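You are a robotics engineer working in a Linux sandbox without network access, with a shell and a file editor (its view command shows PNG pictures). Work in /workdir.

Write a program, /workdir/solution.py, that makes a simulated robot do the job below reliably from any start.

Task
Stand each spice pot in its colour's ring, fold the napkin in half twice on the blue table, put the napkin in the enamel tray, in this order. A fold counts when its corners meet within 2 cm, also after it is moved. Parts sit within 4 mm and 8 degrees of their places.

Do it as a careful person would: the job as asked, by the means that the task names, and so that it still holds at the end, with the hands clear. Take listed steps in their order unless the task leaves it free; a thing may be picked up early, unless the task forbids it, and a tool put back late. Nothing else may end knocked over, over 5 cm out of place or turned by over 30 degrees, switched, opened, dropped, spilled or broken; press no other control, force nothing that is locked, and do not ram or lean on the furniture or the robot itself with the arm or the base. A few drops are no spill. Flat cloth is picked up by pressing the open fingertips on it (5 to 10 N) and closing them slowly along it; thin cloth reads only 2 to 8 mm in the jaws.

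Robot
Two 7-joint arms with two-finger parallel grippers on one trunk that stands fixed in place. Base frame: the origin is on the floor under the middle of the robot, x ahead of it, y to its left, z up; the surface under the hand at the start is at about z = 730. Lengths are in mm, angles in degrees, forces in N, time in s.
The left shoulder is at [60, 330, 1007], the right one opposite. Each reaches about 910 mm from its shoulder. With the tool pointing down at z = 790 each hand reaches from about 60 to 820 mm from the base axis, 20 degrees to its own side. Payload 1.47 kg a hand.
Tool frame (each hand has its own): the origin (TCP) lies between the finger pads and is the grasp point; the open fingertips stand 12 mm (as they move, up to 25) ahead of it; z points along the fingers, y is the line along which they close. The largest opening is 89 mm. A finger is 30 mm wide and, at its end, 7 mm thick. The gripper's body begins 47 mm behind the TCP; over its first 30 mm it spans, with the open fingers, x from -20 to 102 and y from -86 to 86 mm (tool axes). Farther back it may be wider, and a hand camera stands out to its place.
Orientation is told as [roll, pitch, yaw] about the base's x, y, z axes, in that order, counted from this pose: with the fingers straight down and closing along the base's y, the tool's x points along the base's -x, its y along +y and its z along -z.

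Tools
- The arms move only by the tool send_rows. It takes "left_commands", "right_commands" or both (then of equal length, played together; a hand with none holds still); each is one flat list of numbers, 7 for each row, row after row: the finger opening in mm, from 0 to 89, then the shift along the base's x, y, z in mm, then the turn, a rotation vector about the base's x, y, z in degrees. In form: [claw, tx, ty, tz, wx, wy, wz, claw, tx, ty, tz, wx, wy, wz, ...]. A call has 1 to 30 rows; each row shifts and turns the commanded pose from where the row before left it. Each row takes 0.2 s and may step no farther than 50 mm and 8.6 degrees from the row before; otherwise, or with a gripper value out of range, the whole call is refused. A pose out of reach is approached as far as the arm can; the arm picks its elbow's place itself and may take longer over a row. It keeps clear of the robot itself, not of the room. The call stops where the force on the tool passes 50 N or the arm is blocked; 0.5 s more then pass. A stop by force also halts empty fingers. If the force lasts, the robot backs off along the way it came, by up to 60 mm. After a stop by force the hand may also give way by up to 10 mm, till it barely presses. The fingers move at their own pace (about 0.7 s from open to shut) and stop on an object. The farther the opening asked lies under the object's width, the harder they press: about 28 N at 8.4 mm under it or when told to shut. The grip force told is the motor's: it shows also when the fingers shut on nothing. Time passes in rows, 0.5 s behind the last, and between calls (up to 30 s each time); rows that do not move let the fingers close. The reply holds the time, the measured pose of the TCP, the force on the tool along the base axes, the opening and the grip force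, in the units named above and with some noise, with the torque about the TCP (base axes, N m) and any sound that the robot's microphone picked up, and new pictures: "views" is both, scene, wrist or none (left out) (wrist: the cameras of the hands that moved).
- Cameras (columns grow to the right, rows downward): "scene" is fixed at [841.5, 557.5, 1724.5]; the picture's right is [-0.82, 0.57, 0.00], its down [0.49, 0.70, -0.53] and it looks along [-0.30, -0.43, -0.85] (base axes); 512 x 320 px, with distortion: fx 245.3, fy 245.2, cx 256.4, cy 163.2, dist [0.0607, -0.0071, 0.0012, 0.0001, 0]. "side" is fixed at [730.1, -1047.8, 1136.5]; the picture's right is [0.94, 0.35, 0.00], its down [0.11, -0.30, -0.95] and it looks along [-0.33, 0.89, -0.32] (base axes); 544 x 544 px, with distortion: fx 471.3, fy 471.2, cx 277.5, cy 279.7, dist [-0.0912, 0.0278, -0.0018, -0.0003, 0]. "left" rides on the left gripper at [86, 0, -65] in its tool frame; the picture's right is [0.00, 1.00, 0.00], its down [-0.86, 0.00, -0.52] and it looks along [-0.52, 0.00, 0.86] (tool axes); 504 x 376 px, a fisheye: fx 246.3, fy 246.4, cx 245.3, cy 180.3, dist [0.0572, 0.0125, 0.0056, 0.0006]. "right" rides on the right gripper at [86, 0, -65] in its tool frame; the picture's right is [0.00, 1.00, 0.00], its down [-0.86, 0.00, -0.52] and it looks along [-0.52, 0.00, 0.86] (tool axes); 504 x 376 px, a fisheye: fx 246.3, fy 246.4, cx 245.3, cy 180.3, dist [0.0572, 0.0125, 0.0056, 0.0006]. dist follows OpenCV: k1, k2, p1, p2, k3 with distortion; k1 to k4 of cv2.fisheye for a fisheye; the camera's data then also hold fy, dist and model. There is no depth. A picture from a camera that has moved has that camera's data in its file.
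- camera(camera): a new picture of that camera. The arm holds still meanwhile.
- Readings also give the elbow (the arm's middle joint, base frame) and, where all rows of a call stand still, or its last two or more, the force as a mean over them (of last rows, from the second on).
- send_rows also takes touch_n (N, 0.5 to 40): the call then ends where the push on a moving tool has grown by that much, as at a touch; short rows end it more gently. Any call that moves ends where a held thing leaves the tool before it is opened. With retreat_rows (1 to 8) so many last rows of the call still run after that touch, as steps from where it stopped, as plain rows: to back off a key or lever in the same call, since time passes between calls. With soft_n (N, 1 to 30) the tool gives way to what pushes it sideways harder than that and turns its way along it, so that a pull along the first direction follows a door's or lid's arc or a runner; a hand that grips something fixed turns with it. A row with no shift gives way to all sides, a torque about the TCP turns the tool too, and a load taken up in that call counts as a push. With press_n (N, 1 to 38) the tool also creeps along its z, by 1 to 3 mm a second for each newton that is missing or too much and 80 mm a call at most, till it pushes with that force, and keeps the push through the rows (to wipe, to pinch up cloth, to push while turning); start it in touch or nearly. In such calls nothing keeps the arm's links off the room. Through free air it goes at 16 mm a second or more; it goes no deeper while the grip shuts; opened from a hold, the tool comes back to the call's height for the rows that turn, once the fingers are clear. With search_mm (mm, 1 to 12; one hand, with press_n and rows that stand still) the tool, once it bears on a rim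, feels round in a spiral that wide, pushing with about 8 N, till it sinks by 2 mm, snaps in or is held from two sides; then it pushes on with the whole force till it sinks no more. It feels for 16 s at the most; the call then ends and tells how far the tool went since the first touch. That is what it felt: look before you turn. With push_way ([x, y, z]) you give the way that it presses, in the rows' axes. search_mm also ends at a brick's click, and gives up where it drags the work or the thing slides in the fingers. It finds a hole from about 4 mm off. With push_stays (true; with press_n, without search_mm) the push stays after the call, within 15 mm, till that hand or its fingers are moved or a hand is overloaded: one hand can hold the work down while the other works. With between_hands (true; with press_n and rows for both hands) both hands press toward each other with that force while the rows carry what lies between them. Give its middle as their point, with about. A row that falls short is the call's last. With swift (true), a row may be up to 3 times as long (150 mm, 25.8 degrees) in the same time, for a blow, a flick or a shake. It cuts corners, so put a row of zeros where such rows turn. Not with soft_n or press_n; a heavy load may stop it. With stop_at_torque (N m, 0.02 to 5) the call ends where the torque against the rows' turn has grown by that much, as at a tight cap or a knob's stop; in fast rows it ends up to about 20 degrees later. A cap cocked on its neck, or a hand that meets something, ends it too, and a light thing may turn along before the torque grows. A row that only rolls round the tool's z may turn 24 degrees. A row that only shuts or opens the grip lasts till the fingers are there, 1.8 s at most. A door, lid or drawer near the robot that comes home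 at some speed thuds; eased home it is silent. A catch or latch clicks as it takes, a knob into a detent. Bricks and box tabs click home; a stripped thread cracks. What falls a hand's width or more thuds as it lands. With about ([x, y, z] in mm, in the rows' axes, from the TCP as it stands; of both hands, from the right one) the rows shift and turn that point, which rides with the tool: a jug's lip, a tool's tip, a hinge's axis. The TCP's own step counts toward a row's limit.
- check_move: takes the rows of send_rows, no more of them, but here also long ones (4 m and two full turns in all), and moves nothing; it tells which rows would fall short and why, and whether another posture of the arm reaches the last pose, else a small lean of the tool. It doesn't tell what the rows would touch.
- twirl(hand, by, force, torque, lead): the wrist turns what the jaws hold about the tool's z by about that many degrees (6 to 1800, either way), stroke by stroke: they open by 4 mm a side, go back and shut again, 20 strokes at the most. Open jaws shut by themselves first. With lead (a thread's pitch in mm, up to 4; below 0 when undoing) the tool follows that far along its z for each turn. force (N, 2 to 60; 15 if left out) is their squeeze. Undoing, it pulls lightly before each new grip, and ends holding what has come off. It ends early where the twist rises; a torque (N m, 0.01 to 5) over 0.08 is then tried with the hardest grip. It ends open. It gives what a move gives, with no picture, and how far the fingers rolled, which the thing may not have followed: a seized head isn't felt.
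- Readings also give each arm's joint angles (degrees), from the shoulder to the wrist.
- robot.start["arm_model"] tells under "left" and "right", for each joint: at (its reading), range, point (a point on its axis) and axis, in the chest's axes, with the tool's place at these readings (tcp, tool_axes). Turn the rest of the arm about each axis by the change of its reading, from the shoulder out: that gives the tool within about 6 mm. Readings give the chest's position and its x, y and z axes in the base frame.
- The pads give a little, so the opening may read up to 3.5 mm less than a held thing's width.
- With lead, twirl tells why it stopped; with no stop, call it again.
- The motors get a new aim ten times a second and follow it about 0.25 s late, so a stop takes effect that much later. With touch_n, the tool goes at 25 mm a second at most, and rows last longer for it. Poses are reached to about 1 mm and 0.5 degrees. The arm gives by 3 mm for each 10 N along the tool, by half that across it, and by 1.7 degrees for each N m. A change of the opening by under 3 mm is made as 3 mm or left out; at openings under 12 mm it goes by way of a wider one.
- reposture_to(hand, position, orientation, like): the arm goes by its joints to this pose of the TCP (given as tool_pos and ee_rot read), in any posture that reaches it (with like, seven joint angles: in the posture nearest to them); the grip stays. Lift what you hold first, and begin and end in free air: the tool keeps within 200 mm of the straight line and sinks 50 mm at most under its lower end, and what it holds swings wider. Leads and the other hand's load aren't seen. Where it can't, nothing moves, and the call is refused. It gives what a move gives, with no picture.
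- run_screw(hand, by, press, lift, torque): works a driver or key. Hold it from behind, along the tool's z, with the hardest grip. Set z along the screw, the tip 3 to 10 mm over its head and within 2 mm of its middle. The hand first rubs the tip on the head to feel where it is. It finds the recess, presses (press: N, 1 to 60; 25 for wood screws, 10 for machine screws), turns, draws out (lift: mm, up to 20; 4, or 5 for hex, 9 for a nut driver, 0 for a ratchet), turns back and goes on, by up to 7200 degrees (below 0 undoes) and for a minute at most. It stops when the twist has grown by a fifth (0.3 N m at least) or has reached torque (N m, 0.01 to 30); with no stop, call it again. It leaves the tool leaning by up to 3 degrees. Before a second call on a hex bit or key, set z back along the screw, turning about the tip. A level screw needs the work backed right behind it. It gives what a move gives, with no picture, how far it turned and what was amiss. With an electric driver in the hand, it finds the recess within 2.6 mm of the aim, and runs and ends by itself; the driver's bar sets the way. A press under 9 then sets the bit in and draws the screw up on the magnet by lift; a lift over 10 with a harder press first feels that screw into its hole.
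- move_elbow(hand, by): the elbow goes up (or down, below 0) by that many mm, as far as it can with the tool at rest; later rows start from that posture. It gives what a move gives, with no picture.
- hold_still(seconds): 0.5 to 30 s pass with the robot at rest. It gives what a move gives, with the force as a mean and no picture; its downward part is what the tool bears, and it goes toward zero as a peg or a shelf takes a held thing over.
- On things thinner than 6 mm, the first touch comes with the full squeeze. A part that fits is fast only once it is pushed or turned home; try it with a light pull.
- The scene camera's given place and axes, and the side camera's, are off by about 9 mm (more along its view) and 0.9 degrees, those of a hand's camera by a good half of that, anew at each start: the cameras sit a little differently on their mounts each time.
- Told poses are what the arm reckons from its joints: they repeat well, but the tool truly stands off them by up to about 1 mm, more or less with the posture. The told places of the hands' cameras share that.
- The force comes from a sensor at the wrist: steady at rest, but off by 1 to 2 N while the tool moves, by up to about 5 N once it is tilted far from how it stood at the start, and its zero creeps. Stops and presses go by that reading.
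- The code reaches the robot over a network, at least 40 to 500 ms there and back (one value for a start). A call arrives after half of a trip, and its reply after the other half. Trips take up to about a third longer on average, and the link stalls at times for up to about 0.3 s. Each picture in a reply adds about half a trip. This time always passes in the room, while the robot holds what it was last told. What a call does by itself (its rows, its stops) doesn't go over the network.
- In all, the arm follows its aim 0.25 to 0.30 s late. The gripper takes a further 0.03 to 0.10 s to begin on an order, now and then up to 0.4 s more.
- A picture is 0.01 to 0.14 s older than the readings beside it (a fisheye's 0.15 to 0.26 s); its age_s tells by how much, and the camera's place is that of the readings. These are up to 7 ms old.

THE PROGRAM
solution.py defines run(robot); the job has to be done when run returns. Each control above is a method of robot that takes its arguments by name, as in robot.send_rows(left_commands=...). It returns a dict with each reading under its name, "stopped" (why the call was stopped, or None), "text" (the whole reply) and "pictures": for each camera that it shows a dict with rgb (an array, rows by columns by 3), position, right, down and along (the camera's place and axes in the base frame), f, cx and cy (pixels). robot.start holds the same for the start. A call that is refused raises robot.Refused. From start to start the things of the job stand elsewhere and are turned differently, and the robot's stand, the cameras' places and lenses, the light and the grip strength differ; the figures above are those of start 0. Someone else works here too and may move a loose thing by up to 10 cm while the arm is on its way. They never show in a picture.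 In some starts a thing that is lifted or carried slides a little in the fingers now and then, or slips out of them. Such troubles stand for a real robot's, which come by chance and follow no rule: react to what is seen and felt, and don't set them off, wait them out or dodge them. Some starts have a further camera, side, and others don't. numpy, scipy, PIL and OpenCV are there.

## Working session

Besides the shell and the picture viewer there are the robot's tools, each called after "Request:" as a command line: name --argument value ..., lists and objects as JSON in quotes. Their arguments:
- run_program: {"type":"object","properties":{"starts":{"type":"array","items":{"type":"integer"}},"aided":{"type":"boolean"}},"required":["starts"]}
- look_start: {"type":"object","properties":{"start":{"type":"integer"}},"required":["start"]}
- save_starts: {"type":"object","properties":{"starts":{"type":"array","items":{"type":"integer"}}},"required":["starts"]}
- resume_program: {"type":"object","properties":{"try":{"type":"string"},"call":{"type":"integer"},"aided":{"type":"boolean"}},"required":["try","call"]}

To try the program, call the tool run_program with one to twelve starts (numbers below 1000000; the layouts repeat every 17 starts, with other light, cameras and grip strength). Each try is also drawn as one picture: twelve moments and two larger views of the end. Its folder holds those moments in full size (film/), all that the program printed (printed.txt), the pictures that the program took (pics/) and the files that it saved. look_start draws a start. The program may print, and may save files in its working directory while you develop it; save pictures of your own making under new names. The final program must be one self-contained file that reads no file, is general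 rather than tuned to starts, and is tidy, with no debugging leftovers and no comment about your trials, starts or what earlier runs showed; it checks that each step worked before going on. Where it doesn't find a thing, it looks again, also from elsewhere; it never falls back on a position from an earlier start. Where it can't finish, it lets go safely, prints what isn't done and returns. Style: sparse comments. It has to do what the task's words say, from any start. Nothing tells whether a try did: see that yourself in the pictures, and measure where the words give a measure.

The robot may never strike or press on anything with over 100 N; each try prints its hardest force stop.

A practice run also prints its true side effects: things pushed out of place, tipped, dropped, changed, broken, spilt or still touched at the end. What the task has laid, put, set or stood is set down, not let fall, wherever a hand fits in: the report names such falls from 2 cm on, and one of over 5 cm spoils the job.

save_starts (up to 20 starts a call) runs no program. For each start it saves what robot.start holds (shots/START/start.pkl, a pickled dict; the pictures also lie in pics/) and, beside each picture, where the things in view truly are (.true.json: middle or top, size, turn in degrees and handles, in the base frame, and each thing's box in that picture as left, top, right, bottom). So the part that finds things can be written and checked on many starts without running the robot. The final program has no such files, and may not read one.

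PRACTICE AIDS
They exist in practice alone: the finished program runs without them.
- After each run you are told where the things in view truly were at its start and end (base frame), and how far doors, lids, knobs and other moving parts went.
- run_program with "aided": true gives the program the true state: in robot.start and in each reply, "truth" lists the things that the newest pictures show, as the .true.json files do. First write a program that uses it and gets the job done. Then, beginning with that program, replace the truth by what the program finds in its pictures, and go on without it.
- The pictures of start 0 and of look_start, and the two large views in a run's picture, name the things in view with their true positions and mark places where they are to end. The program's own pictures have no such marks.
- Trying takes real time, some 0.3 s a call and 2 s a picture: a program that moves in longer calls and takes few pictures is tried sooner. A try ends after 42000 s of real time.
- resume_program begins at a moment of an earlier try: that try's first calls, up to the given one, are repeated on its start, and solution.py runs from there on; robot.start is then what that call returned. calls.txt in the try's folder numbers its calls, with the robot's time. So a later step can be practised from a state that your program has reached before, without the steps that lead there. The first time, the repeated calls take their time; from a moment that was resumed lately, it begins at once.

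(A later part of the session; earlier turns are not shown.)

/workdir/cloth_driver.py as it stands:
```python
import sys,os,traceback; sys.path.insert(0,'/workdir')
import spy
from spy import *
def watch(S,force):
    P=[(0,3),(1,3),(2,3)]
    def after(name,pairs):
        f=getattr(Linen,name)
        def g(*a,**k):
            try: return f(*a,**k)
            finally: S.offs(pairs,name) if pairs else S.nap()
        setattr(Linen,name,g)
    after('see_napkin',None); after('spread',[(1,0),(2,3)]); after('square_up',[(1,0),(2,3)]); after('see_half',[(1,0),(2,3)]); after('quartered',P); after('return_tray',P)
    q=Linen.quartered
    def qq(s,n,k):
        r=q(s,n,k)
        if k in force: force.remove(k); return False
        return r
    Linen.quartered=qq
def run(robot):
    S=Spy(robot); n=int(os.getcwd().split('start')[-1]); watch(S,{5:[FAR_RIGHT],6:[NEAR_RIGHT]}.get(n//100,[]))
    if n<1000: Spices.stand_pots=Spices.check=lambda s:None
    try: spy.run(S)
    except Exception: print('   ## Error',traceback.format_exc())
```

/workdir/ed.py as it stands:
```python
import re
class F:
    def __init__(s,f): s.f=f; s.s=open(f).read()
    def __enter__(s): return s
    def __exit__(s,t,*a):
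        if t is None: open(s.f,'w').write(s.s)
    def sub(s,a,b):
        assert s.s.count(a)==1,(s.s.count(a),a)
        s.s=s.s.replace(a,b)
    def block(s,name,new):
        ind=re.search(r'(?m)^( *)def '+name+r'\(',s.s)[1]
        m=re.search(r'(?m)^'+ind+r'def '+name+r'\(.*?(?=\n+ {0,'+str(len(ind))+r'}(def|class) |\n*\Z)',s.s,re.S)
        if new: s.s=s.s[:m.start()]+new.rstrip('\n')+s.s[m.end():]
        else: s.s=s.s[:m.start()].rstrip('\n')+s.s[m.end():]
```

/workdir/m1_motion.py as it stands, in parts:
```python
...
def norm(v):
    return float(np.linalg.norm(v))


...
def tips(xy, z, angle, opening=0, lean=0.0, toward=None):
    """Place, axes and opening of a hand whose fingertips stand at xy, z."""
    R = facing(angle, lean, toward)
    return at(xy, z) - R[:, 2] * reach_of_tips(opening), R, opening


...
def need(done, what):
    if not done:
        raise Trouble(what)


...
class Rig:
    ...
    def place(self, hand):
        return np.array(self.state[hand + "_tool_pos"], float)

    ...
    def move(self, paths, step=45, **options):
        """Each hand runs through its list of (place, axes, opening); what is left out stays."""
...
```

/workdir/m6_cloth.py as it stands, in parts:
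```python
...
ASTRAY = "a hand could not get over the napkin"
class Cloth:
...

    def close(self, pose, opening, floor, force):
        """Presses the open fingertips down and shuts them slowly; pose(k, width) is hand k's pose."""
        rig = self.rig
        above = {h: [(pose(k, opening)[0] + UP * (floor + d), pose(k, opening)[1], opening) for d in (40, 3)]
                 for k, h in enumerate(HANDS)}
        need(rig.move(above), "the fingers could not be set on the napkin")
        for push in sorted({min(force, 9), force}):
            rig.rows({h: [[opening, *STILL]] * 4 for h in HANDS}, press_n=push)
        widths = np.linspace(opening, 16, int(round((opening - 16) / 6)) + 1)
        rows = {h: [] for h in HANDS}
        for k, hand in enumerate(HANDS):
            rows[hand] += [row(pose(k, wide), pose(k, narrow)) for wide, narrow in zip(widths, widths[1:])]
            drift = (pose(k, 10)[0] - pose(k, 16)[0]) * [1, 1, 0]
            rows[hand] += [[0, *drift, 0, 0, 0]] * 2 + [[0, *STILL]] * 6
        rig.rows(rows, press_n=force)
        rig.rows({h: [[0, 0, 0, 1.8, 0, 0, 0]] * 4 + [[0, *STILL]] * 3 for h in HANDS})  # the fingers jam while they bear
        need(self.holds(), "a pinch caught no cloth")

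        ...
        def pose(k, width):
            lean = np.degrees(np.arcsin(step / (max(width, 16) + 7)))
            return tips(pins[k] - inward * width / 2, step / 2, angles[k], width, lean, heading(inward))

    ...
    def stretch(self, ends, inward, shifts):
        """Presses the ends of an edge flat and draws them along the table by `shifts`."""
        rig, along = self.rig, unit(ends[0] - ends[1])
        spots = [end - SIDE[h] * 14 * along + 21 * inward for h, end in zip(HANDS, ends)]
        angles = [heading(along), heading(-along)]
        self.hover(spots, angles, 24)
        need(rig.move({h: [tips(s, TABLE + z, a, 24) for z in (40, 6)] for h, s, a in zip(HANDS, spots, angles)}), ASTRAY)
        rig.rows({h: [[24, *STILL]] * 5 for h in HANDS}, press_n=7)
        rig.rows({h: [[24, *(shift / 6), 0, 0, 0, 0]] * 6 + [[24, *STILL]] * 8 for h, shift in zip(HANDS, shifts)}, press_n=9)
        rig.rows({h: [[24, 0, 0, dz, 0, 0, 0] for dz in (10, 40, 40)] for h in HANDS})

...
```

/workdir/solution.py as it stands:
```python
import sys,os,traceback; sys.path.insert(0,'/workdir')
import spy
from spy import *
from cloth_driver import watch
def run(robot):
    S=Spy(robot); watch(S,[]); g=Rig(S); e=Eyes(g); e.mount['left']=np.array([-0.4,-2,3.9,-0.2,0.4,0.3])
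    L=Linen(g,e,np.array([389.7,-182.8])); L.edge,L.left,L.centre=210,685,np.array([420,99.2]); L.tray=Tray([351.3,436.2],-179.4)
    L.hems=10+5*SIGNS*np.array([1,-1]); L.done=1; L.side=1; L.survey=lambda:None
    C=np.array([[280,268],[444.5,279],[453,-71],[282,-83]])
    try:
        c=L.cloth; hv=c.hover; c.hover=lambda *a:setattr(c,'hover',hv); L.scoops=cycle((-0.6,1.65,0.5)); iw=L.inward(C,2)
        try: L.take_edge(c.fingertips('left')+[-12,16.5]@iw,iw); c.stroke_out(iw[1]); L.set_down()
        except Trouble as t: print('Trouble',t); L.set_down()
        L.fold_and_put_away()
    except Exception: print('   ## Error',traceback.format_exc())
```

View /workdir/runs/115_start2009/film.png

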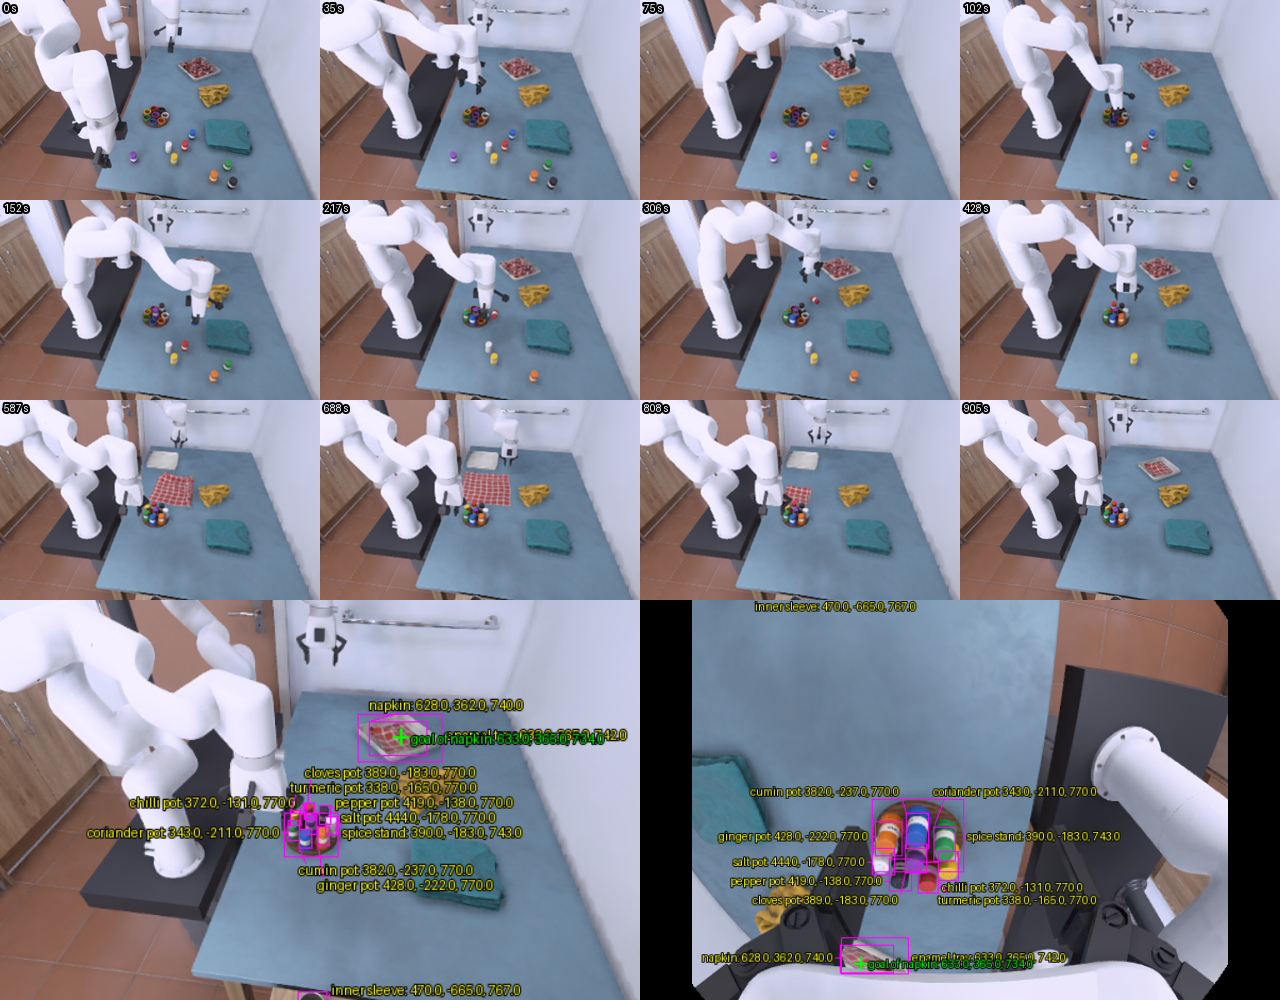

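```bash
cd /workdir && python3 - <<'E'
from ed import F
with F('m6_cloth.py') as f:
    f.sub('''    def close(self, pose, opening, floor, force):''','''    def alight(self, poses, z):
        """Feels its way down to these poses, raised by z."""
        goals = {h: [(place + z * UP, axes, opening)] for h, (place, axes, opening) in zip(HANDS, poses)}
        self.rig.move(goals, touch_n=10)
        need(all(norm(self.rig.place(h) - goals[h][0][0]) < 8 for h in HANDS), "the fingers could not be set on the napkin")

    def close(self, pose, opening, floor, force):''')
    f.sub('''        above = {h: [(pose(k, opening)[0] + UP * (floor + d), pose(k, opening)[1], opening) for d in (40, 3)]
                 for k, h in enumerate(HANDS)}
        need(rig.move(above), "the fingers could not be set on the napkin")
''','''        self.alight([pose(0, opening), pose(1, opening)], floor + 3)
''')
    f.sub('''        need(rig.move({h: [tips(s, TABLE + z, a, 24) for z in (40, 6)] for h, s, a in zip(HANDS, spots, angles)}), ASTRAY)
''','''        self.alight([tips(s, TABLE, a, 24) for s, a in zip(spots, angles)], 6)
''')
    f.sub('"""Feels its way down to these poses, raised by z."""','"""The hands feel their way down till they are z above these poses."""')
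E
cp cloth_driver.py solution.py; python3 -c "import spy"
```

```text
(no output)
```

Request:
run_program --starts '[2009,1020,1021,1022,1024,1025,1026,1027,1028,1029,1030,1031]' --aided true

```text
start 2009: the program ran to its end; ended at 2434 s after 1202 calls; force stops 0; side effects: none; picture: runs/140_start2009/film.png
truly, at the start (base frame, mm): spice stand middle [390.0, -183.0, 743.0], turned 6.0 degrees; salt pot middle [488.0, -391.0, 758.0], turned -141.0 degrees; pepper pot middle [768.0, -523.0, 758.0], turned 43.0 degrees; chilli pot middle [565.0, -371.0, 758.0], turned 77.0 degrees; turmeric pot middle [519.0, -450.0, 758.0], turned -23.0 degrees; coriander pot middle [756.0, -445.0, 758.0], turned 155.0 degrees; cumin pot middle [599.0, -298.0, 758.0], turned 87.0 degrees; ginger pot middle [693.0, -508.0, 758.0], turned -118.0 degrees; cloves pot middle [334.0, -470.0, 758.0], turned 138.0 degrees; napkin middle [630.0, 366.0, 749.0], its own corners [[510.0, 392.0, 735.0], [613.0, 211.0, 735.0], [750.0, 311.0, 735.0], [644.0, 505.0, 735.0]], 40% lying open; blue table top [640.0, 45.0, 730.0], turned -90.0 degrees; linen tray top [632.0, 366.0, 734.0], turned -53.0 degrees; inner sleeve middle [470.0, -665.0, 767.0], turned 0.0 degrees; flame spreader middle [455.0, -760.0, 743.0], turned 0.0 degrees; enamel tray middle [632.0, 366.0, 742.0], turned -53.0 degrees; outer sleeve middle [580.0, -695.0, 764.0], turned 0.0 degrees
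truly, at the end (base frame, mm): spice stand middle [390.0, -183.0, 743.0], turned 6.0 degrees; salt pot middle [444.0, -178.0, 770.0], turned -39.0 degrees; pepper pot middle [419.0, -138.0, 770.0], turned 26.0 degrees; chilli pot middle [372.0, -133.0, 770.0], turned 100.0 degrees; turmeric pot middle [340.0, -164.0, 770.0], turned -151.0 degrees; coriander pot middle [343.0, -211.0, 770.0], turned 106.0 degrees; cumin pot middle [380.0, -224.0, 772.0], turned 74.0 degrees; ginger pot middle [428.0, -223.0, 770.0], turned -58.0 degrees; cloves pot middle [391.0, -182.0, 770.0], turned -171.0 degrees; napkin middle [628.0, 363.0, 738.0], its own corners [[743.0, 357.0, 747.0], [723.0, 348.0, 736.0], [739.0, 339.0, 736.0], [734.0, 344.0, 735.0]], 27% lying open; blue table top [640.0, 45.0, 730.0], turned -90.0 degrees; linen tray top [632.0, 365.0, 734.0], turned -54.0 degrees; inner sleeve middle [470.0, -665.0, 767.0], turned 0.0 degrees; enamel tray middle [632.0, 365.0, 742.0], turned -54.0 degrees

start 1020: the program ran to its end; ended at 604 s after 362 calls; force stops 0; side effects: none; picture: runs/140_start1020/film.png
truly, at the start (base frame, mm): spice stand middle [447.0, -171.0, 743.0], turned -123.0 degrees; salt pot middle [770.0, -473.0, 758.0], turned 158.0 degrees; pepper pot middle [609.0, -325.0, 758.0], turned -73.0 degrees; chilli pot middle [518.0, -535.0, 758.0], turned -17.0 degrees; turmeric pot middle [613.0, -380.0, 758.0], turned -84.0 degrees; coriander pot middle [519.0, -387.0, 758.0], turned -47.0 degrees; cumin pot middle [634.0, -497.0, 758.0], turned -143.0 degrees; ginger pot middle [623.0, -446.0, 758.0], turned 89.0 degrees; cloves pot middle [365.0, -483.0, 758.0], turned 134.0 degrees; napkin middle [670.0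, 318.0, 749.0], its own corners [[560.0, 372.0, 735.0], [618.0, 172.0, 735.0], [775.0, 237.0, 735.0], [717.0, 450.0, 735.0]], 39% lying open; blue table top [640.0, -5.0, 730.0], turned -90.0 degrees; linen tray top [673.0, 318.0, 734.0], turned -67.0 degrees; folded teal t-shirt middle [778.0, -312.0, 761.0], turned -89.0 degrees; folded teal t-shirt middle [789.0, -319.0, 740.0], turned -91.0 degrees; yellow t-shirt middle [730.0, 3.0, 763.0], its own corners (two of the hem, then the upper outer ends) [[677.0, -76.0, 732.0], [657.0, 99.0, 735.0], [725.0, 70.0, 731.0], [733.0, -19.0, 731.0]], the middle of its top edge [747.0, 67.0, 732.0], 18% lying open; inner sleeve middle [470.0, -715.0, 767.0], turned 0.0 degrees
truly, at the end (base frame, mm): spice stand middle [447.0, -171.0, 743.0], turned -123.0 degrees; salt pot middle [417.0, -217.0, 770.0], turned 136.0 degrees; pepper pot middle [463.0, -222.0, 770.0], turned 5.0 degrees; chilli pot middle [497.0, -189.0, 770.0], turned 76.0 degrees; turmeric pot middle [492.0, -143.0, 770.0], turned -137.0 degrees; coriander pot middle [453.0, -117.0, 770.0], turned -48.0 degrees; cumin pot middle [408.0, -133.0, 770.0], turned -38.0 degrees; ginger pot middle [393.0, -176.0, 770.0], turned -166.0 degrees; cloves pot middle [447.0, -171.0, 770.0], turned -176.0 degrees; napkin middle [671.0, 324.0, 739.0], its own corners [[779.0, 287.0, 739.0], [772.0, 281.0, 736.0], [774.0, 279.0, 735.0], [778.0, 285.0, 735.0]], 25% lying open; blue table top [640.0, -5.0, 730.0], turned -90.0 degrees; linen tray top [673.0, 319.0, 734.0], turned -67.0 degrees; inner sleeve middle [470.0, -715.0, 767.0], turned 0.0 degrees; enamel tray middle [673.0, 319.0, 742.0], turned -67.0 degrees

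start 1021: the program ran to its end; ended at 2047 s after 979 calls; force stops 0; side effects: none; picture: runs/140_start1021/film.png
truly, at the start (base frame, mm): spice stand middle [430.0, -190.0, 743.0], turned -162.0 degrees; salt pot middle [369.0, -513.0, 758.0], turned 169.0 degrees; pepper pot middle [512.0, -602.0, 758.0], turned 67.0 degrees; chilli pot middle [677.0, -535.0, 758.0], turned 113.0 degrees; turmeric pot middle [590.0, -491.0, 758.0], turned 59.0 degrees; coriander pot middle [648.0, -642.0, 758.0], turned 180.0 degrees; cumin pot middle [545.0, -371.0, 758.0], turned -108.0 degrees; ginger pot middle [601.0, -375.0, 758.0], turned 157.0 degrees; cloves pot middle [387.0, -441.0, 758.0], turned -31.0 degrees; napkin middle [481.0, 248.0, 749.0], its own corners [[373.0, 306.0, 735.0], [423.0, 103.0, 735.0], [582.0, 163.0, 735.0], [532.0, 378.0, 735.0]], 39% lying open; blue table top [640.0, -55.0, 730.0], turned -90.0 degrees; linen tray top [484.0, 248.0, 734.0], turned -69.0 degrees; enamel tray middle [484.0, 248.0, 742.0], turned -69.0 degrees; folded teal t-shirt middle [778.0, -362.0, 761.0], turned -89.0 degrees; folded teal t-shirt middle [789.0, -369.0, 740.0], turned -91.0 degrees; yellow t-shirt middle [730.0, -47.0, 763.0], its own corners (two of the hem, then the upper outer ends) [[677.0, -126.0, 732.0], [657.0, 49.0, 735.0], [725.0, 20.0, 731.0], [733.0, -69.0, 731.0]], the middle of its top edge [747.0, 17.0, 732.0], 18% lying open
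truly, at the end (base frame, mm): spice stand middle [430.0, -190.0, 743.0], turned -162.0 degrees; salt pot middle [378.0, -207.0, 770.0], turned -31.0 degrees; pepper pot middle [409.0, -240.0, 770.0], turned 71.0 degrees; chilli pot middle [456.0, -237.0, 770.0], turned 150.0 degrees; turmeric pot middle [483.0, -198.0, 770.0], turned 158.0 degrees; coriander pot middle [469.0, -153.0, 770.0], turned 161.0 degrees; cumin pot middle [425.0, -136.0, 770.0], turned -98.0 degrees; ginger pot middle [384.0, -161.0, 770.0], turned -143.0 degrees; cloves pot middle [430.0, -190.0, 770.0], turned 8.0 degrees; napkin middle [492.0, 56.0, 738.0], its own corners [[342.0, 89.0, 735.0], [647.0, 112.0, 735.0], [632.0, -98.0, 735.0], [301.0, -44.0, 731.0]], 65% lying open; blue table top [640.0, -55.0, 730.0], turned -90.0 degrees; linen tray top [485.0, 248.0, 734.0], turned -70.0 degrees; enamel tray middle [485.0, 248.0, 742.0], turned -70.0 degrees
truly, parts that move: door lever turns from 0 (shut) to 40 (open) degrees: -0 at the start, -0 to -0 on the way, -0 at the end

start 1022: the program ran to its end; ended at 691 s after 379 calls; force stops 0; side effects: none; picture: runs/140_start1022/film.png
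truly, at the start (base frame, mm): spice stand middle [514.0, -298.0, 743.0], turned 176.0 degrees; salt pot middle [367.0, -503.0, 758.0], turned -76.0 degrees; pepper pot middle [532.0, -655.0, 758.0], turned 164.0 degrees; chilli pot middle [541.0, -731.0, 758.0], turned -15.0 degrees; turmeric pot middle [614.0, -700.0, 758.0], turned -127.0 degrees; coriander pot middle [454.0, -649.0, 758.0], turned 37.0 degrees; cumin pot middle [535.0, -518.0, 758.0], turned -99.0 degrees; ginger pot middle [603.0, -558.0, 758.0], turned 146.0 degrees; cloves pot middle [541.0, -454.0, 758.0], turned 142.0 degrees; napkin middle [522.0, 131.0, 749.0], its own corners [[462.0, 237.0, 735.0], [395.0, 40.0, 735.0], [561.0, 4.0, 735.0], [635.0, 212.0, 735.0]], 39% lying open; blue table top [640.0, -155.0, 730.0], turned -90.0 degrees; linen tray top [524.0, 129.0, 734.0], turned -102.0 degrees; enamel tray middle [524.0, 129.0, 742.0], turned -102.0 degrees; yellow t-shirt middle [730.0, -147.0, 763.0], its own corners (two of the hem, then the upper outer ends) [[677.0, -226.0, 732.0], [657.0, -51.0, 735.0], [725.0, -80.0, 731.0], [733.0, -169.0, 731.0]], the middle of its top edge [747.0, -83.0, 732.0], 18% lying open; folded teal t-shirt middle [778.0, -462.0, 761.0], turned -89.0 degrees; folded teal t-shirt middle [789.0, -469.0, 740.0], turned -91.0 degrees
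truly, at the end (base frame, mm): spice stand middle [514.0, -298.0, 743.0], turned 176.0 degrees; salt pot middle [459.0, -294.0, 770.0], turned 40.0 degrees; pepper pot middle [477.0, -337.0, 770.0], turned 156.0 degrees; chilli pot middle [523.0, -353.0, 770.0], turned 36.0 degrees; turmeric pot middle [561.0, -325.0, 770.0], turned -36.0 degrees; coriander pot middle [564.0, -278.0, 770.0], turned 8.0 degrees; cumin pot middle [528.0, -246.0, 770.0], turned -94.0 degrees; ginger pot middle [482.0, -254.0, 770.0], turned -157.0 degrees; cloves pot middle [514.0, -299.0, 770.0], turned -153.0 degrees; napkin middle [525.0, 133.0, 739.0], its own corners [[602.0, 45.0, 738.0], [593.0, 40.0, 738.0], [591.0, 40.0, 737.0], [592.0, 45.0, 736.0]], 26% lying open; blue table top [640.0, -155.0, 730.0], turned -90.0 degrees; linen tray top [526.0, 128.0, 734.0], turned -101.0 degrees; enamel tray middle [526.0, 128.0, 742.0], turned -101.0 degrees

start 1024: the program ran to its end; ended at 640 s after 379 calls; force stops 0; side effects: none; picture: runs/140_start1024/film.png
truly, at the start (base frame, mm): spice stand middle [520.0, -180.0, 743.0], turned -102.0 degrees; salt pot middle [390.0, -400.0, 758.0], turned -60.0 degrees; pepper pot middle [666.0, -608.0, 758.0], turned 136.0 degrees; chilli pot middle [706.0, -662.0, 758.0], turned -178.0 degrees; turmeric pot middle [277.0, -411.0, 758.0], turned 178.0 degrees; coriander pot middle [477.0, -438.0, 758.0], turned -130.0 degrees; cumin pot middle [597.0, -519.0, 758.0], turned 158.0 degrees; ginger pot middle [571.0, -632.0, 758.0], turned -41.0 degrees; cloves pot middle [288.0, -592.0, 758.0], turned 51.0 degrees; napkin middle [491.0, 373.0, 749.0], its own corners [[404.0, 459.0, 735.0], [394.0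, 251.0, 735.0], [563.0, 262.0, 735.0], [578.0, 482.0, 735.0]], 39% lying open; blue table top [640.0, -55.0, 730.0], turned -90.0 degrees; linen tray top [493.0, 372.0, 734.0], turned -86.0 degrees; yellow t-shirt middle [730.0, -47.0, 763.0], its own corners (two of the hem, then the upper outer ends) [[677.0, -126.0, 732.0], [657.0, 49.0, 735.0], [725.0, 20.0, 731.0], [733.0, -69.0, 731.0]], the middle of its top edge [747.0, 17.0, 732.0], 18% lying open; enamel tray middle [493.0, 372.0, 742.0], turned -86.0 degrees
truly, at the end (base frame, mm): spice stand middle [520.0, -178.0, 743.0], turned -102.0 degrees; salt pot middle [508.0, -231.0, 770.0], turned -58.0 degrees; pepper pot middle [553.0, -220.0, 770.0], turned -161.0 degrees; chilli pot middle [575.0, -177.0, 770.0], turned -11.0 degrees; turmeric pot middle [555.0, -136.0, 770.0], turned 161.0 degrees; coriander pot middle [507.0, -126.0, 770.0], turned -103.0 degrees; cumin pot middle [471.0, -156.0, 770.0], turned -117.0 degrees; ginger pot middle [472.0, -203.0, 770.0], turned -73.0 degrees; cloves pot middle [521.0, -177.0, 770.0], turned 119.0 degrees; napkin middle [486.0, 374.0, 740.0], its own corners [[577.0, 301.0, 744.0], [566.0, 296.0, 736.0], [565.0, 290.0, 735.0], [563.0, 296.0, 735.0]], 26% lying open; blue table top [640.0, -55.0, 730.0], turned -90.0 degrees; linen tray top [491.0, 371.0, 734.0], turned -86.0 degrees; enamel tray middle [491.0, 371.0, 742.0], turned -86.0 degrees

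start 1025: the program ran to its end; ended at 855 s after 474 calls; force stops 0; side effects: none; picture: runs/140_start1025/film.png
truly, at the start (base frame, mm): spice stand middle [548.0, -306.0, 743.0], turned -89.0 degrees; salt pot middle [447.0, -472.0, 758.0], turned 93.0 degrees; pepper pot middle [526.0, -462.0, 758.0], turned -37.0 degrees; chilli pot middle [431.0, -278.0, 758.0], turned -115.0 degrees; turmeric pot middle [618.0, -467.0, 758.0], turned 65.0 degrees; coriander pot middle [743.0, -465.0, 758.0], turned -32.0 degrees; cumin pot middle [463.0, -546.0, 758.0], turned -77.0 degrees; ginger pot middle [567.0, -519.0, 758.0], turned -179.0 degrees; cloves pot middle [350.0, -302.0, 758.0], turned 116.0 degrees; napkin middle [679.0, 411.0, 749.0], its own corners [[565.0, 458.0, 735.0], [634.0, 261.0, 735.0], [787.0, 335.0, 735.0], [718.0, 545.0, 735.0]], 39% lying open; blue table top [640.0, 45.0, 730.0], turned -90.0 degrees; linen tray top [681.0, 411.0, 734.0], turned -64.0 degrees; yellow t-shirt middle [730.0, 53.0, 763.0], its own corners (two of the hem, then the upper outer ends) [[677.0, -26.0, 732.0], [657.0, 149.0, 735.0], [725.0, 120.0, 731.0], [733.0, 31.0, 731.0]], the middle of its top edge [747.0, 117.0, 732.0], 18% lying open
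truly, at the end (base frame, mm): spice stand middle [548.0, -306.0, 743.0], turned -89.0 degrees; salt pot middle [549.0, -360.0, 770.0], turned 115.0 degrees; pepper pot middle [592.0, -339.0, 770.0], turned 29.0 degrees; chilli pot middle [600.0, -294.0, 770.0], turned 162.0 degrees; turmeric pot middle [571.0, -257.0, 770.0], turned 50.0 degrees; coriander pot middle [523.0, -258.0, 770.0], turned 6.0 degrees; cumin pot middle [495.0, -294.0, 770.0], turned 31.0 degrees; ginger pot middle [506.0, -342.0, 770.0], turned 137.0 degrees; cloves pot middle [547.0, -306.0, 770.0], turned 113.0 degrees; napkin middle [681.0, 418.0, 741.0], its own corners [[792.0, 385.0, 740.0], [790.0, 386.0, 739.0], [796.0, 389.0, 739.0], [790.0, 401.0, 735.0]], 25% lying open; blue table top [640.0, 45.0, 730.0], turned -90.0 degrees; linen tray top [683.0, 414.0, 734.0], turned -64.0 degrees; inner sleeve middle [470.0, -665.0, 767.0], turned 0.0 degrees; enamel tray middle [683.0, 414.0, 742.0], turned -64.0 degrees

start 1026: the program ran to its end; ended at 761 s after 350 calls; force stops 0; side effects: none; picture: runs/140_start1026/film.png
truly, at the start (base frame, mm): spice stand middle [494.0, -321.0, 743.0], turned 5.0 degrees; salt pot middle [272.0, -456.0, 758.0], turned -80.0 degrees; pepper pot middle [495.0, -532.0, 758.0], turned 64.0 degrees; chilli pot middle [408.0, -513.0, 758.0], turned 58.0 degrees; turmeric pot middle [505.0, -459.0, 758.0], turned 19.0 degrees; coriander pot middle [735.0, -555.0, 758.0], turned 35.0 degrees; cumin pot middle [642.0, -549.0, 758.0], turned -63.0 degrees; ginger pot middle [464.0, -597.0, 758.0], turned 33.0 degrees; cloves pot middle [565.0, -655.0, 758.0], turned 108.0 degrees; napkin middle [565.0, 315.0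, 749.0], its own corners [[544.0, 436.0, 735.0], [416.0, 271.0, 735.0], [561.0, 183.0, 735.0], [699.0, 355.0, 735.0]], 39% lying open; blue table top [640.0, -55.0, 730.0], turned -90.0 degrees; linen tray top [566.0, 313.0, 734.0], turned -121.0 degrees; folded teal t-shirt middle [778.0, -362.0, 761.0], turned -89.0 degrees; folded teal t-shirt middle [789.0, -369.0, 740.0], turned -91.0 degrees; yellow t-shirt middle [730.0, -47.0, 763.0], its own corners (two of the hem, then the upper outer ends) [[677.0, -126.0, 732.0], [657.0, 49.0, 735.0], [725.0, 20.0, 731.0], [733.0, -69.0, 731.0]], the middle of its top edge [747.0, 17.0, 732.0], 18% lying open
truly, at the end (base frame, mm): spice stand middle [494.0, -321.0, 743.0], turned 5.0 degrees; salt pot middle [548.0, -316.0, 770.0], turned -135.0 degrees; pepper pot middle [523.0, -276.0, 770.0], turned 55.0 degrees; chilli pot middle [479.0, -269.0, 770.0], turned 103.0 degrees; turmeric pot middle [445.0, -302.0, 770.0], turned 104.0 degrees; coriander pot middle [448.0, -349.0, 770.0], turned -6.0 degrees; cumin pot middle [486.0, -375.0, 770.0], turned -51.0 degrees; ginger pot middle [533.0, -360.0, 770.0], turned 110.0 degrees; cloves pot middle [495.0, -321.0, 770.0], turned 172.0 degrees; napkin middle [568.0, 315.0, 739.0], its own corners [[609.0, 208.0, 736.0], [609.0, 206.0, 735.0], [594.0, 203.0, 735.0], [600.0, 212.0, 735.0]], 26% lying open; blue table top [640.0, -55.0, 730.0], turned -90.0 degrees; linen tray top [566.0, 310.0, 734.0], turned -121.0 degrees; enamel tray middle [566.0, 310.0, 742.0], turned -121.0 degrees
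truly, parts that move: door lever turns from 0 (shut) to 40 (open) degrees: -0 at the start, -0 to -0 on the way, -0 at the end

start 1027: the program ran to its end; ended at 806 s after 422 calls; force stops 0; side effects: none; picture: runs/140_start1027/film.png
truly, at the start (base frame, mm): spice stand middle [459.0, -118.0, 743.0], turned -97.0 degrees; salt pot middle [438.0, -324.0, 758.0], turned 22.0 degrees; pepper pot middle [553.0, -307.0, 758.0], turned 10.0 degrees; chilli pot middle [723.0, -448.0, 758.0], turned 121.0 degrees; turmeric pot middle [671.0, -358.0, 758.0], turned -178.0 degrees; coriander pot middle [652.0, -162.0, 758.0], turned 10.0 degrees; cumin pot middle [539.0, -538.0, 758.0], turned -17.0 degrees; ginger pot middle [630.0, -477.0, 758.0], turned -89.0 degrees; cloves pot middle [334.0, -482.0, 758.0], turned 154.0 degrees; napkin middle [679.0, 401.0, 749.0], its own corners [[594.0, 489.0, 735.0], [580.0, 281.0, 735.0], [749.0, 288.0, 735.0], [768.0, 509.0, 735.0]], 39% lying open; blue table top [690.0, 45.0, 730.0], turned -90.0 degrees; linen tray top [682.0, 400.0, 734.0], turned -87.0 degrees; enamel tray middle [682.0, 400.0, 742.0], turned -87.0 degrees; yellow t-shirt middle [780.0, 53.0, 763.0], its own corners (two of the hem, then the upper outer ends) [[727.0, -26.0, 732.0], [707.0, 149.0, 735.0], [775.0, 120.0, 731.0], [783.0, 31.0, 731.0]], the middle of its top edge [797.0, 117.0, 732.0], 18% lying open
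truly, at the end (base frame, mm): spice stand middle [459.0, -119.0, 743.0], turned -96.0 degrees; salt pot middle [453.0, -173.0, 770.0], turned 14.0 degrees; pepper pot middle [497.0, -157.0, 770.0], turned 53.0 degrees; chilli pot middle [514.0, -113.0, 770.0], turned -130.0 degrees; turmeric pot middle [488.0, -72.0, 770.0], turned 152.0 degrees; coriander pot middle [442.0, -67.0, 770.0], turned 19.0 degrees; cumin pot middle [409.0, -101.0, 770.0], turned 78.0 degrees; ginger pot middle [413.0, -148.0, 770.0], turned -132.0 degrees; cloves pot middle [459.0, -119.0, 770.0], turned -148.0 degrees; napkin middle [674.0, 398.0, 739.0], its own corners [[756.0, 321.0, 737.0], [750.0, 315.0, 736.0], [748.0, 312.0, 735.0], [750.0, 316.0, 735.0]], 26% lying open; blue table top [690.0, 45.0, 730.0], turned -90.0 degrees; linen tray top [682.0, 399.0, 734.0], turned -88.0 degrees; inner sleeve middle [520.0, -665.0, 767.0], turned 0.0 degrees; enamel tray middle [682.0, 399.0, 742.0], turned -88.0 degrees

start 1028: the program ran to its end; ended at 914 s after 467 calls; force stops 0; side effects: none; picture: runs/140_start1028/film.png
truly, at the start (base frame, mm): spice stand middle [463.0, -309.0, 743.0], turned 7.0 degrees; salt pot middle [652.0, -610.0, 758.0], turned -149.0 degrees; pepper pot middle [482.0, -529.0, 758.0], turned -37.0 degrees; chilli pot middle [557.0, -586.0, 758.0], turned 148.0 degrees; turmeric pot middle [560.0, -439.0, 758.0], turned -60.0 degrees; coriander pot middle [583.0, -658.0, 758.0], turned 180.0 degrees; cumin pot middle [417.0, -495.0, 758.0], turned -132.0 degrees; ginger pot middle [371.0, -621.0, 758.0], turned 168.0 degrees; cloves pot middle [270.0, -444.0, 758.0], turned 153.0 degrees; napkin middle [588.0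, 308.0, 749.0], its own corners [[506.0, 398.0, 735.0], [484.0, 191.0, 735.0], [654.0, 193.0, 735.0], [681.0, 412.0, 735.0]], 39% lying open; blue table top [640.0, -105.0, 730.0], turned -90.0 degrees; linen tray top [590.0, 306.0, 734.0], turned -89.0 degrees; inner sleeve middle [470.0, -815.0, 767.0], turned 0.0 degrees; flame spreader middle [455.0, -910.0, 743.0], turned 0.0 degrees; outer sleeve middle [580.0, -845.0, 764.0], turned 0.0 degrees
truly, at the end (base frame, mm): spice stand middle [463.0, -310.0, 743.0], turned 7.0 degrees; salt pot middle [518.0, -302.0, 770.0], turned 155.0 degrees; pepper pot middle [491.0, -263.0, 770.0], turned -43.0 degrees; chilli pot middle [444.0, -260.0, 770.0], turned -166.0 degrees; turmeric pot middle [411.0, -293.0, 770.0], turned 25.0 degrees; coriander pot middle [418.0, -339.0, 770.0], turned 155.0 degrees; cumin pot middle [457.0, -364.0, 770.0], turned -114.0 degrees; ginger pot middle [501.0, -349.0, 770.0], turned -103.0 degrees; cloves pot middle [463.0, -310.0, 770.0], turned 175.0 degrees; napkin middle [584.0, 306.0, 738.0], its own corners [[676.0, 230.0, 741.0], [671.0, 223.0, 737.0], [657.0, 218.0, 736.0], [656.0, 226.0, 735.0]], 26% lying open; blue table top [640.0, -105.0, 730.0], turned -90.0 degrees; linen tray top [590.0, 305.0, 734.0], turned -89.0 degrees; enamel tray middle [590.0, 305.0, 742.0], turned -89.0 degrees

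start 1029: the program ran to its end; ended at 1336 s after 843 calls; force stops 0; side effects: none; picture: runs/140_start1029/film.png
truly, at the start (base frame, mm): spice stand middle [365.0, -83.0, 743.0], turned -75.0 degrees; salt pot middle [629.0, -449.0, 758.0], turned 20.0 degrees; pepper pot middle [495.0, -322.0, 758.0], turned -151.0 degrees; chilli pot middle [564.0, -317.0, 758.0], turned -179.0 degrees; turmeric pot middle [564.0, -450.0, 758.0], turned -147.0 degrees; coriander pot middle [709.0, -468.0, 758.0], turned 117.0 degrees; cumin pot middle [386.0, -358.0, 758.0], turned 105.0 degrees; ginger pot middle [588.0, -542.0, 758.0], turned -155.0 degrees; cloves pot middle [785.0, -541.0, 758.0], turned -26.0 degrees; napkin middle [664.0, 390.0, 749.0], its own corners [[614.0, 502.0, 735.0], [529.0, 312.0, 735.0], [691.0, 260.0, 735.0], [785.0, 460.0, 735.0]], 39% lying open; blue table top [640.0, 45.0, 730.0], turned -90.0 degrees; linen tray top [666.0, 388.0, 734.0], turned -107.0 degrees; enamel tray middle [666.0, 388.0, 742.0], turned -107.0 degrees; yellow t-shirt middle [730.0, 53.0, 763.0], its own corners (two of the hem, then the upper outer ends) [[677.0, -26.0, 732.0], [657.0, 149.0, 735.0], [725.0, 120.0, 731.0], [733.0, 31.0, 731.0]], the middle of its top edge [747.0, 117.0, 732.0], 18% lying open
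truly, at the end (base frame, mm): spice stand middle [368.0, -118.0, 743.0], turned -76.0 degrees; salt pot middle [633.0, -445.0, 758.0], turned 22.0 degrees; pepper pot middle [416.0, -140.0, 770.0], turned -86.0 degrees; chilli pot middle [416.0, -95.0, 770.0], turned -64.0 degrees; turmeric pot middle [380.0, -65.0, 770.0], turned -19.0 degrees; coriander pot middle [335.0, -77.0, 770.0], turned 173.0 degrees; cumin pot middle [314.0, -119.0, 770.0], turned -156.0 degrees; ginger pot middle [631.0, -481.0, 745.0], turned 55.0 degrees; cloves pot middle [368.0, -118.0, 770.0], turned 28.0 degrees; napkin middle [660.0, 392.0, 740.0], its own corners [[708.0, 291.0, 738.0], [702.0, 287.0, 738.0], [707.0, 286.0, 735.0], [714.0, 295.0, 735.0]], 25% lying open; blue table top [640.0, 45.0, 730.0], turned -90.0 degrees; linen tray top [666.0, 389.0, 734.0], turned -107.0 degrees; inner sleeve middle [470.0, -665.0, 767.0], turned 0.0 degrees; enamel tray middle [666.0, 389.0, 742.0], turned -107.0 degrees

start 1030: the program ran to its end; ended at 689 s after 374 calls; force stops 0; side effects: none; picture: runs/140_start1030/film.png
truly, at the start (base frame, mm): spice stand middle [487.0, -155.0, 743.0], turned 67.0 degrees; salt pot middle [493.0, -525.0, 758.0], turned -35.0 degrees; pepper pot middle [563.0, -297.0, 758.0], turned -160.0 degrees; chilli pot middle [433.0, -417.0, 758.0], turned 91.0 degrees; turmeric pot middle [613.0, -416.0, 758.0], turned 52.0 degrees; coriander pot middle [672.0, -536.0, 758.0], turned 140.0 degrees; cumin pot middle [825.0, -444.0, 758.0], turned -40.0 degrees; ginger pot middle [737.0, -421.0, 758.0], turned 19.0 degrees; cloves pot middle [504.0, -387.0, 758.0], turned -124.0 degrees; napkin middle [450.0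, 314.0, 749.0], its own corners [[403.0, 427.0, 735.0], [314.0, 239.0, 735.0], [474.0, 184.0, 735.0], [573.0, 381.0, 735.0]], 39% lying open; blue table top [640.0, 45.0, 730.0], turned -90.0 degrees; linen tray top [452.0, 312.0, 734.0], turned -109.0 degrees; inner sleeve middle [470.0, -665.0, 767.0], turned 0.0 degrees; flame spreader middle [455.0, -760.0, 743.0], turned 0.0 degrees; outer sleeve middle [580.0, -695.0, 764.0], turned 0.0 degrees; enamel tray middle [452.0, 312.0, 742.0], turned -109.0 degrees
truly, at the end (base frame, mm): spice stand middle [485.0, -154.0, 743.0], turned 66.0 degrees; salt pot middle [508.0, -104.0, 770.0], turned -34.0 degrees; pepper pot middle [461.0, -108.0, 770.0], turned -120.0 degrees; chilli pot middle [433.0, -145.0, 770.0], turned -177.0 degrees; turmeric pot middle [445.0, -190.0, 770.0], turned 13.0 degrees; coriander pot middle [487.0, -209.0, 770.0], turned 161.0 degrees; cumin pot middle [528.0, -186.0, 770.0], turned 22.0 degrees; ginger pot middle [537.0, -141.0, 770.0], turned 131.0 degrees; cloves pot middle [485.0, -155.0, 770.0], turned -95.0 degrees; napkin middle [449.0, 315.0, 740.0], its own corners [[515.0, 220.0, 737.0], [498.0, 217.0, 736.0], [507.0, 216.0, 735.0], [512.0, 224.0, 735.0]], 25% lying open; blue table top [640.0, 45.0, 730.0], turned -90.0 degrees; linen tray top [452.0, 312.0, 734.0], turned -109.0 degrees; enamel tray middle [452.0, 312.0, 742.0], turned -109.0 degrees; inner sleeve middle [470.0, -665.0, 767.0], turned 0.0 degrees

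start 1031: the program ran to its end; ended at 1544 s after 727 calls; force stops 0; side effects: none; picture: runs/140_start1031/film.png
truly, at the start (base frame, mm): spice stand middle [595.0, -375.0, 743.0], turned -90.0 degrees; salt pot middle [752.0, -620.0, 758.0], turned -123.0 degrees; pepper pot middle [365.0, -244.0, 758.0], turned -104.0 degrees; chilli pot middle [606.0, -520.0, 758.0], turned 17.0 degrees; turmeric pot middle [734.0, -553.0, 758.0], turned 53.0 degrees; coriander pot middle [649.0, -611.0, 758.0], turned 162.0 degrees; cumin pot middle [360.0, -448.0, 758.0], turned 61.0 degrees; ginger pot middle [509.0, -485.0, 758.0], turned 86.0 degrees; cloves pot middle [585.0, -646.0, 758.0], turned 98.0 degrees; napkin middle [527.0, 268.0, 749.0], its own corners [[471.0, 377.0, 735.0], [397.0, 182.0, 735.0], [561.0, 140.0, 735.0], [643.0, 345.0, 735.0]], 39% lying open; blue table top [690.0, -55.0, 730.0], turned -90.0 degrees; linen tray top [529.0, 266.0, 734.0], turned -104.0 degrees; enamel tray middle [529.0, 266.0, 742.0], turned -104.0 degrees; folded teal t-shirt middle [828.0, -362.0, 761.0], turned -89.0 degrees
truly, at the end (base frame, mm): spice stand middle [595.0, -375.0, 743.0], turned -90.0 degrees; salt pot middle [595.0, -429.0, 770.0], turned -100.0 degrees; pepper pot middle [637.0, -409.0, 770.0], turned -68.0 degrees; chilli pot middle [648.0, -363.0, 770.0], turned -41.0 degrees; turmeric pot middle [618.0, -326.0, 770.0], turned 46.0 degrees; coriander pot middle [573.0, -326.0, 770.0], turned -146.0 degrees; cumin pot middle [543.0, -363.0, 770.0], turned 160.0 degrees; ginger pot middle [553.0, -409.0, 770.0], turned 54.0 degrees; cloves pot middle [596.0, -376.0, 770.0], turned 125.0 degrees; napkin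 middle [463.0, 24.0, 734.0], its own corners [[669.0, 116.0, 736.0], [586.0, -101.0, 737.0], [280.0, -128.0, 732.0], [358.0, 191.0, 732.0]], 82% lying open; blue table top [690.0, -55.0, 730.0], turned -90.0 degrees; linen tray top [528.0, 264.0, 734.0], turned -104.0 degrees; enamel tray middle [528.0, 264.0, 742.0], turned -104.0 degrees
```

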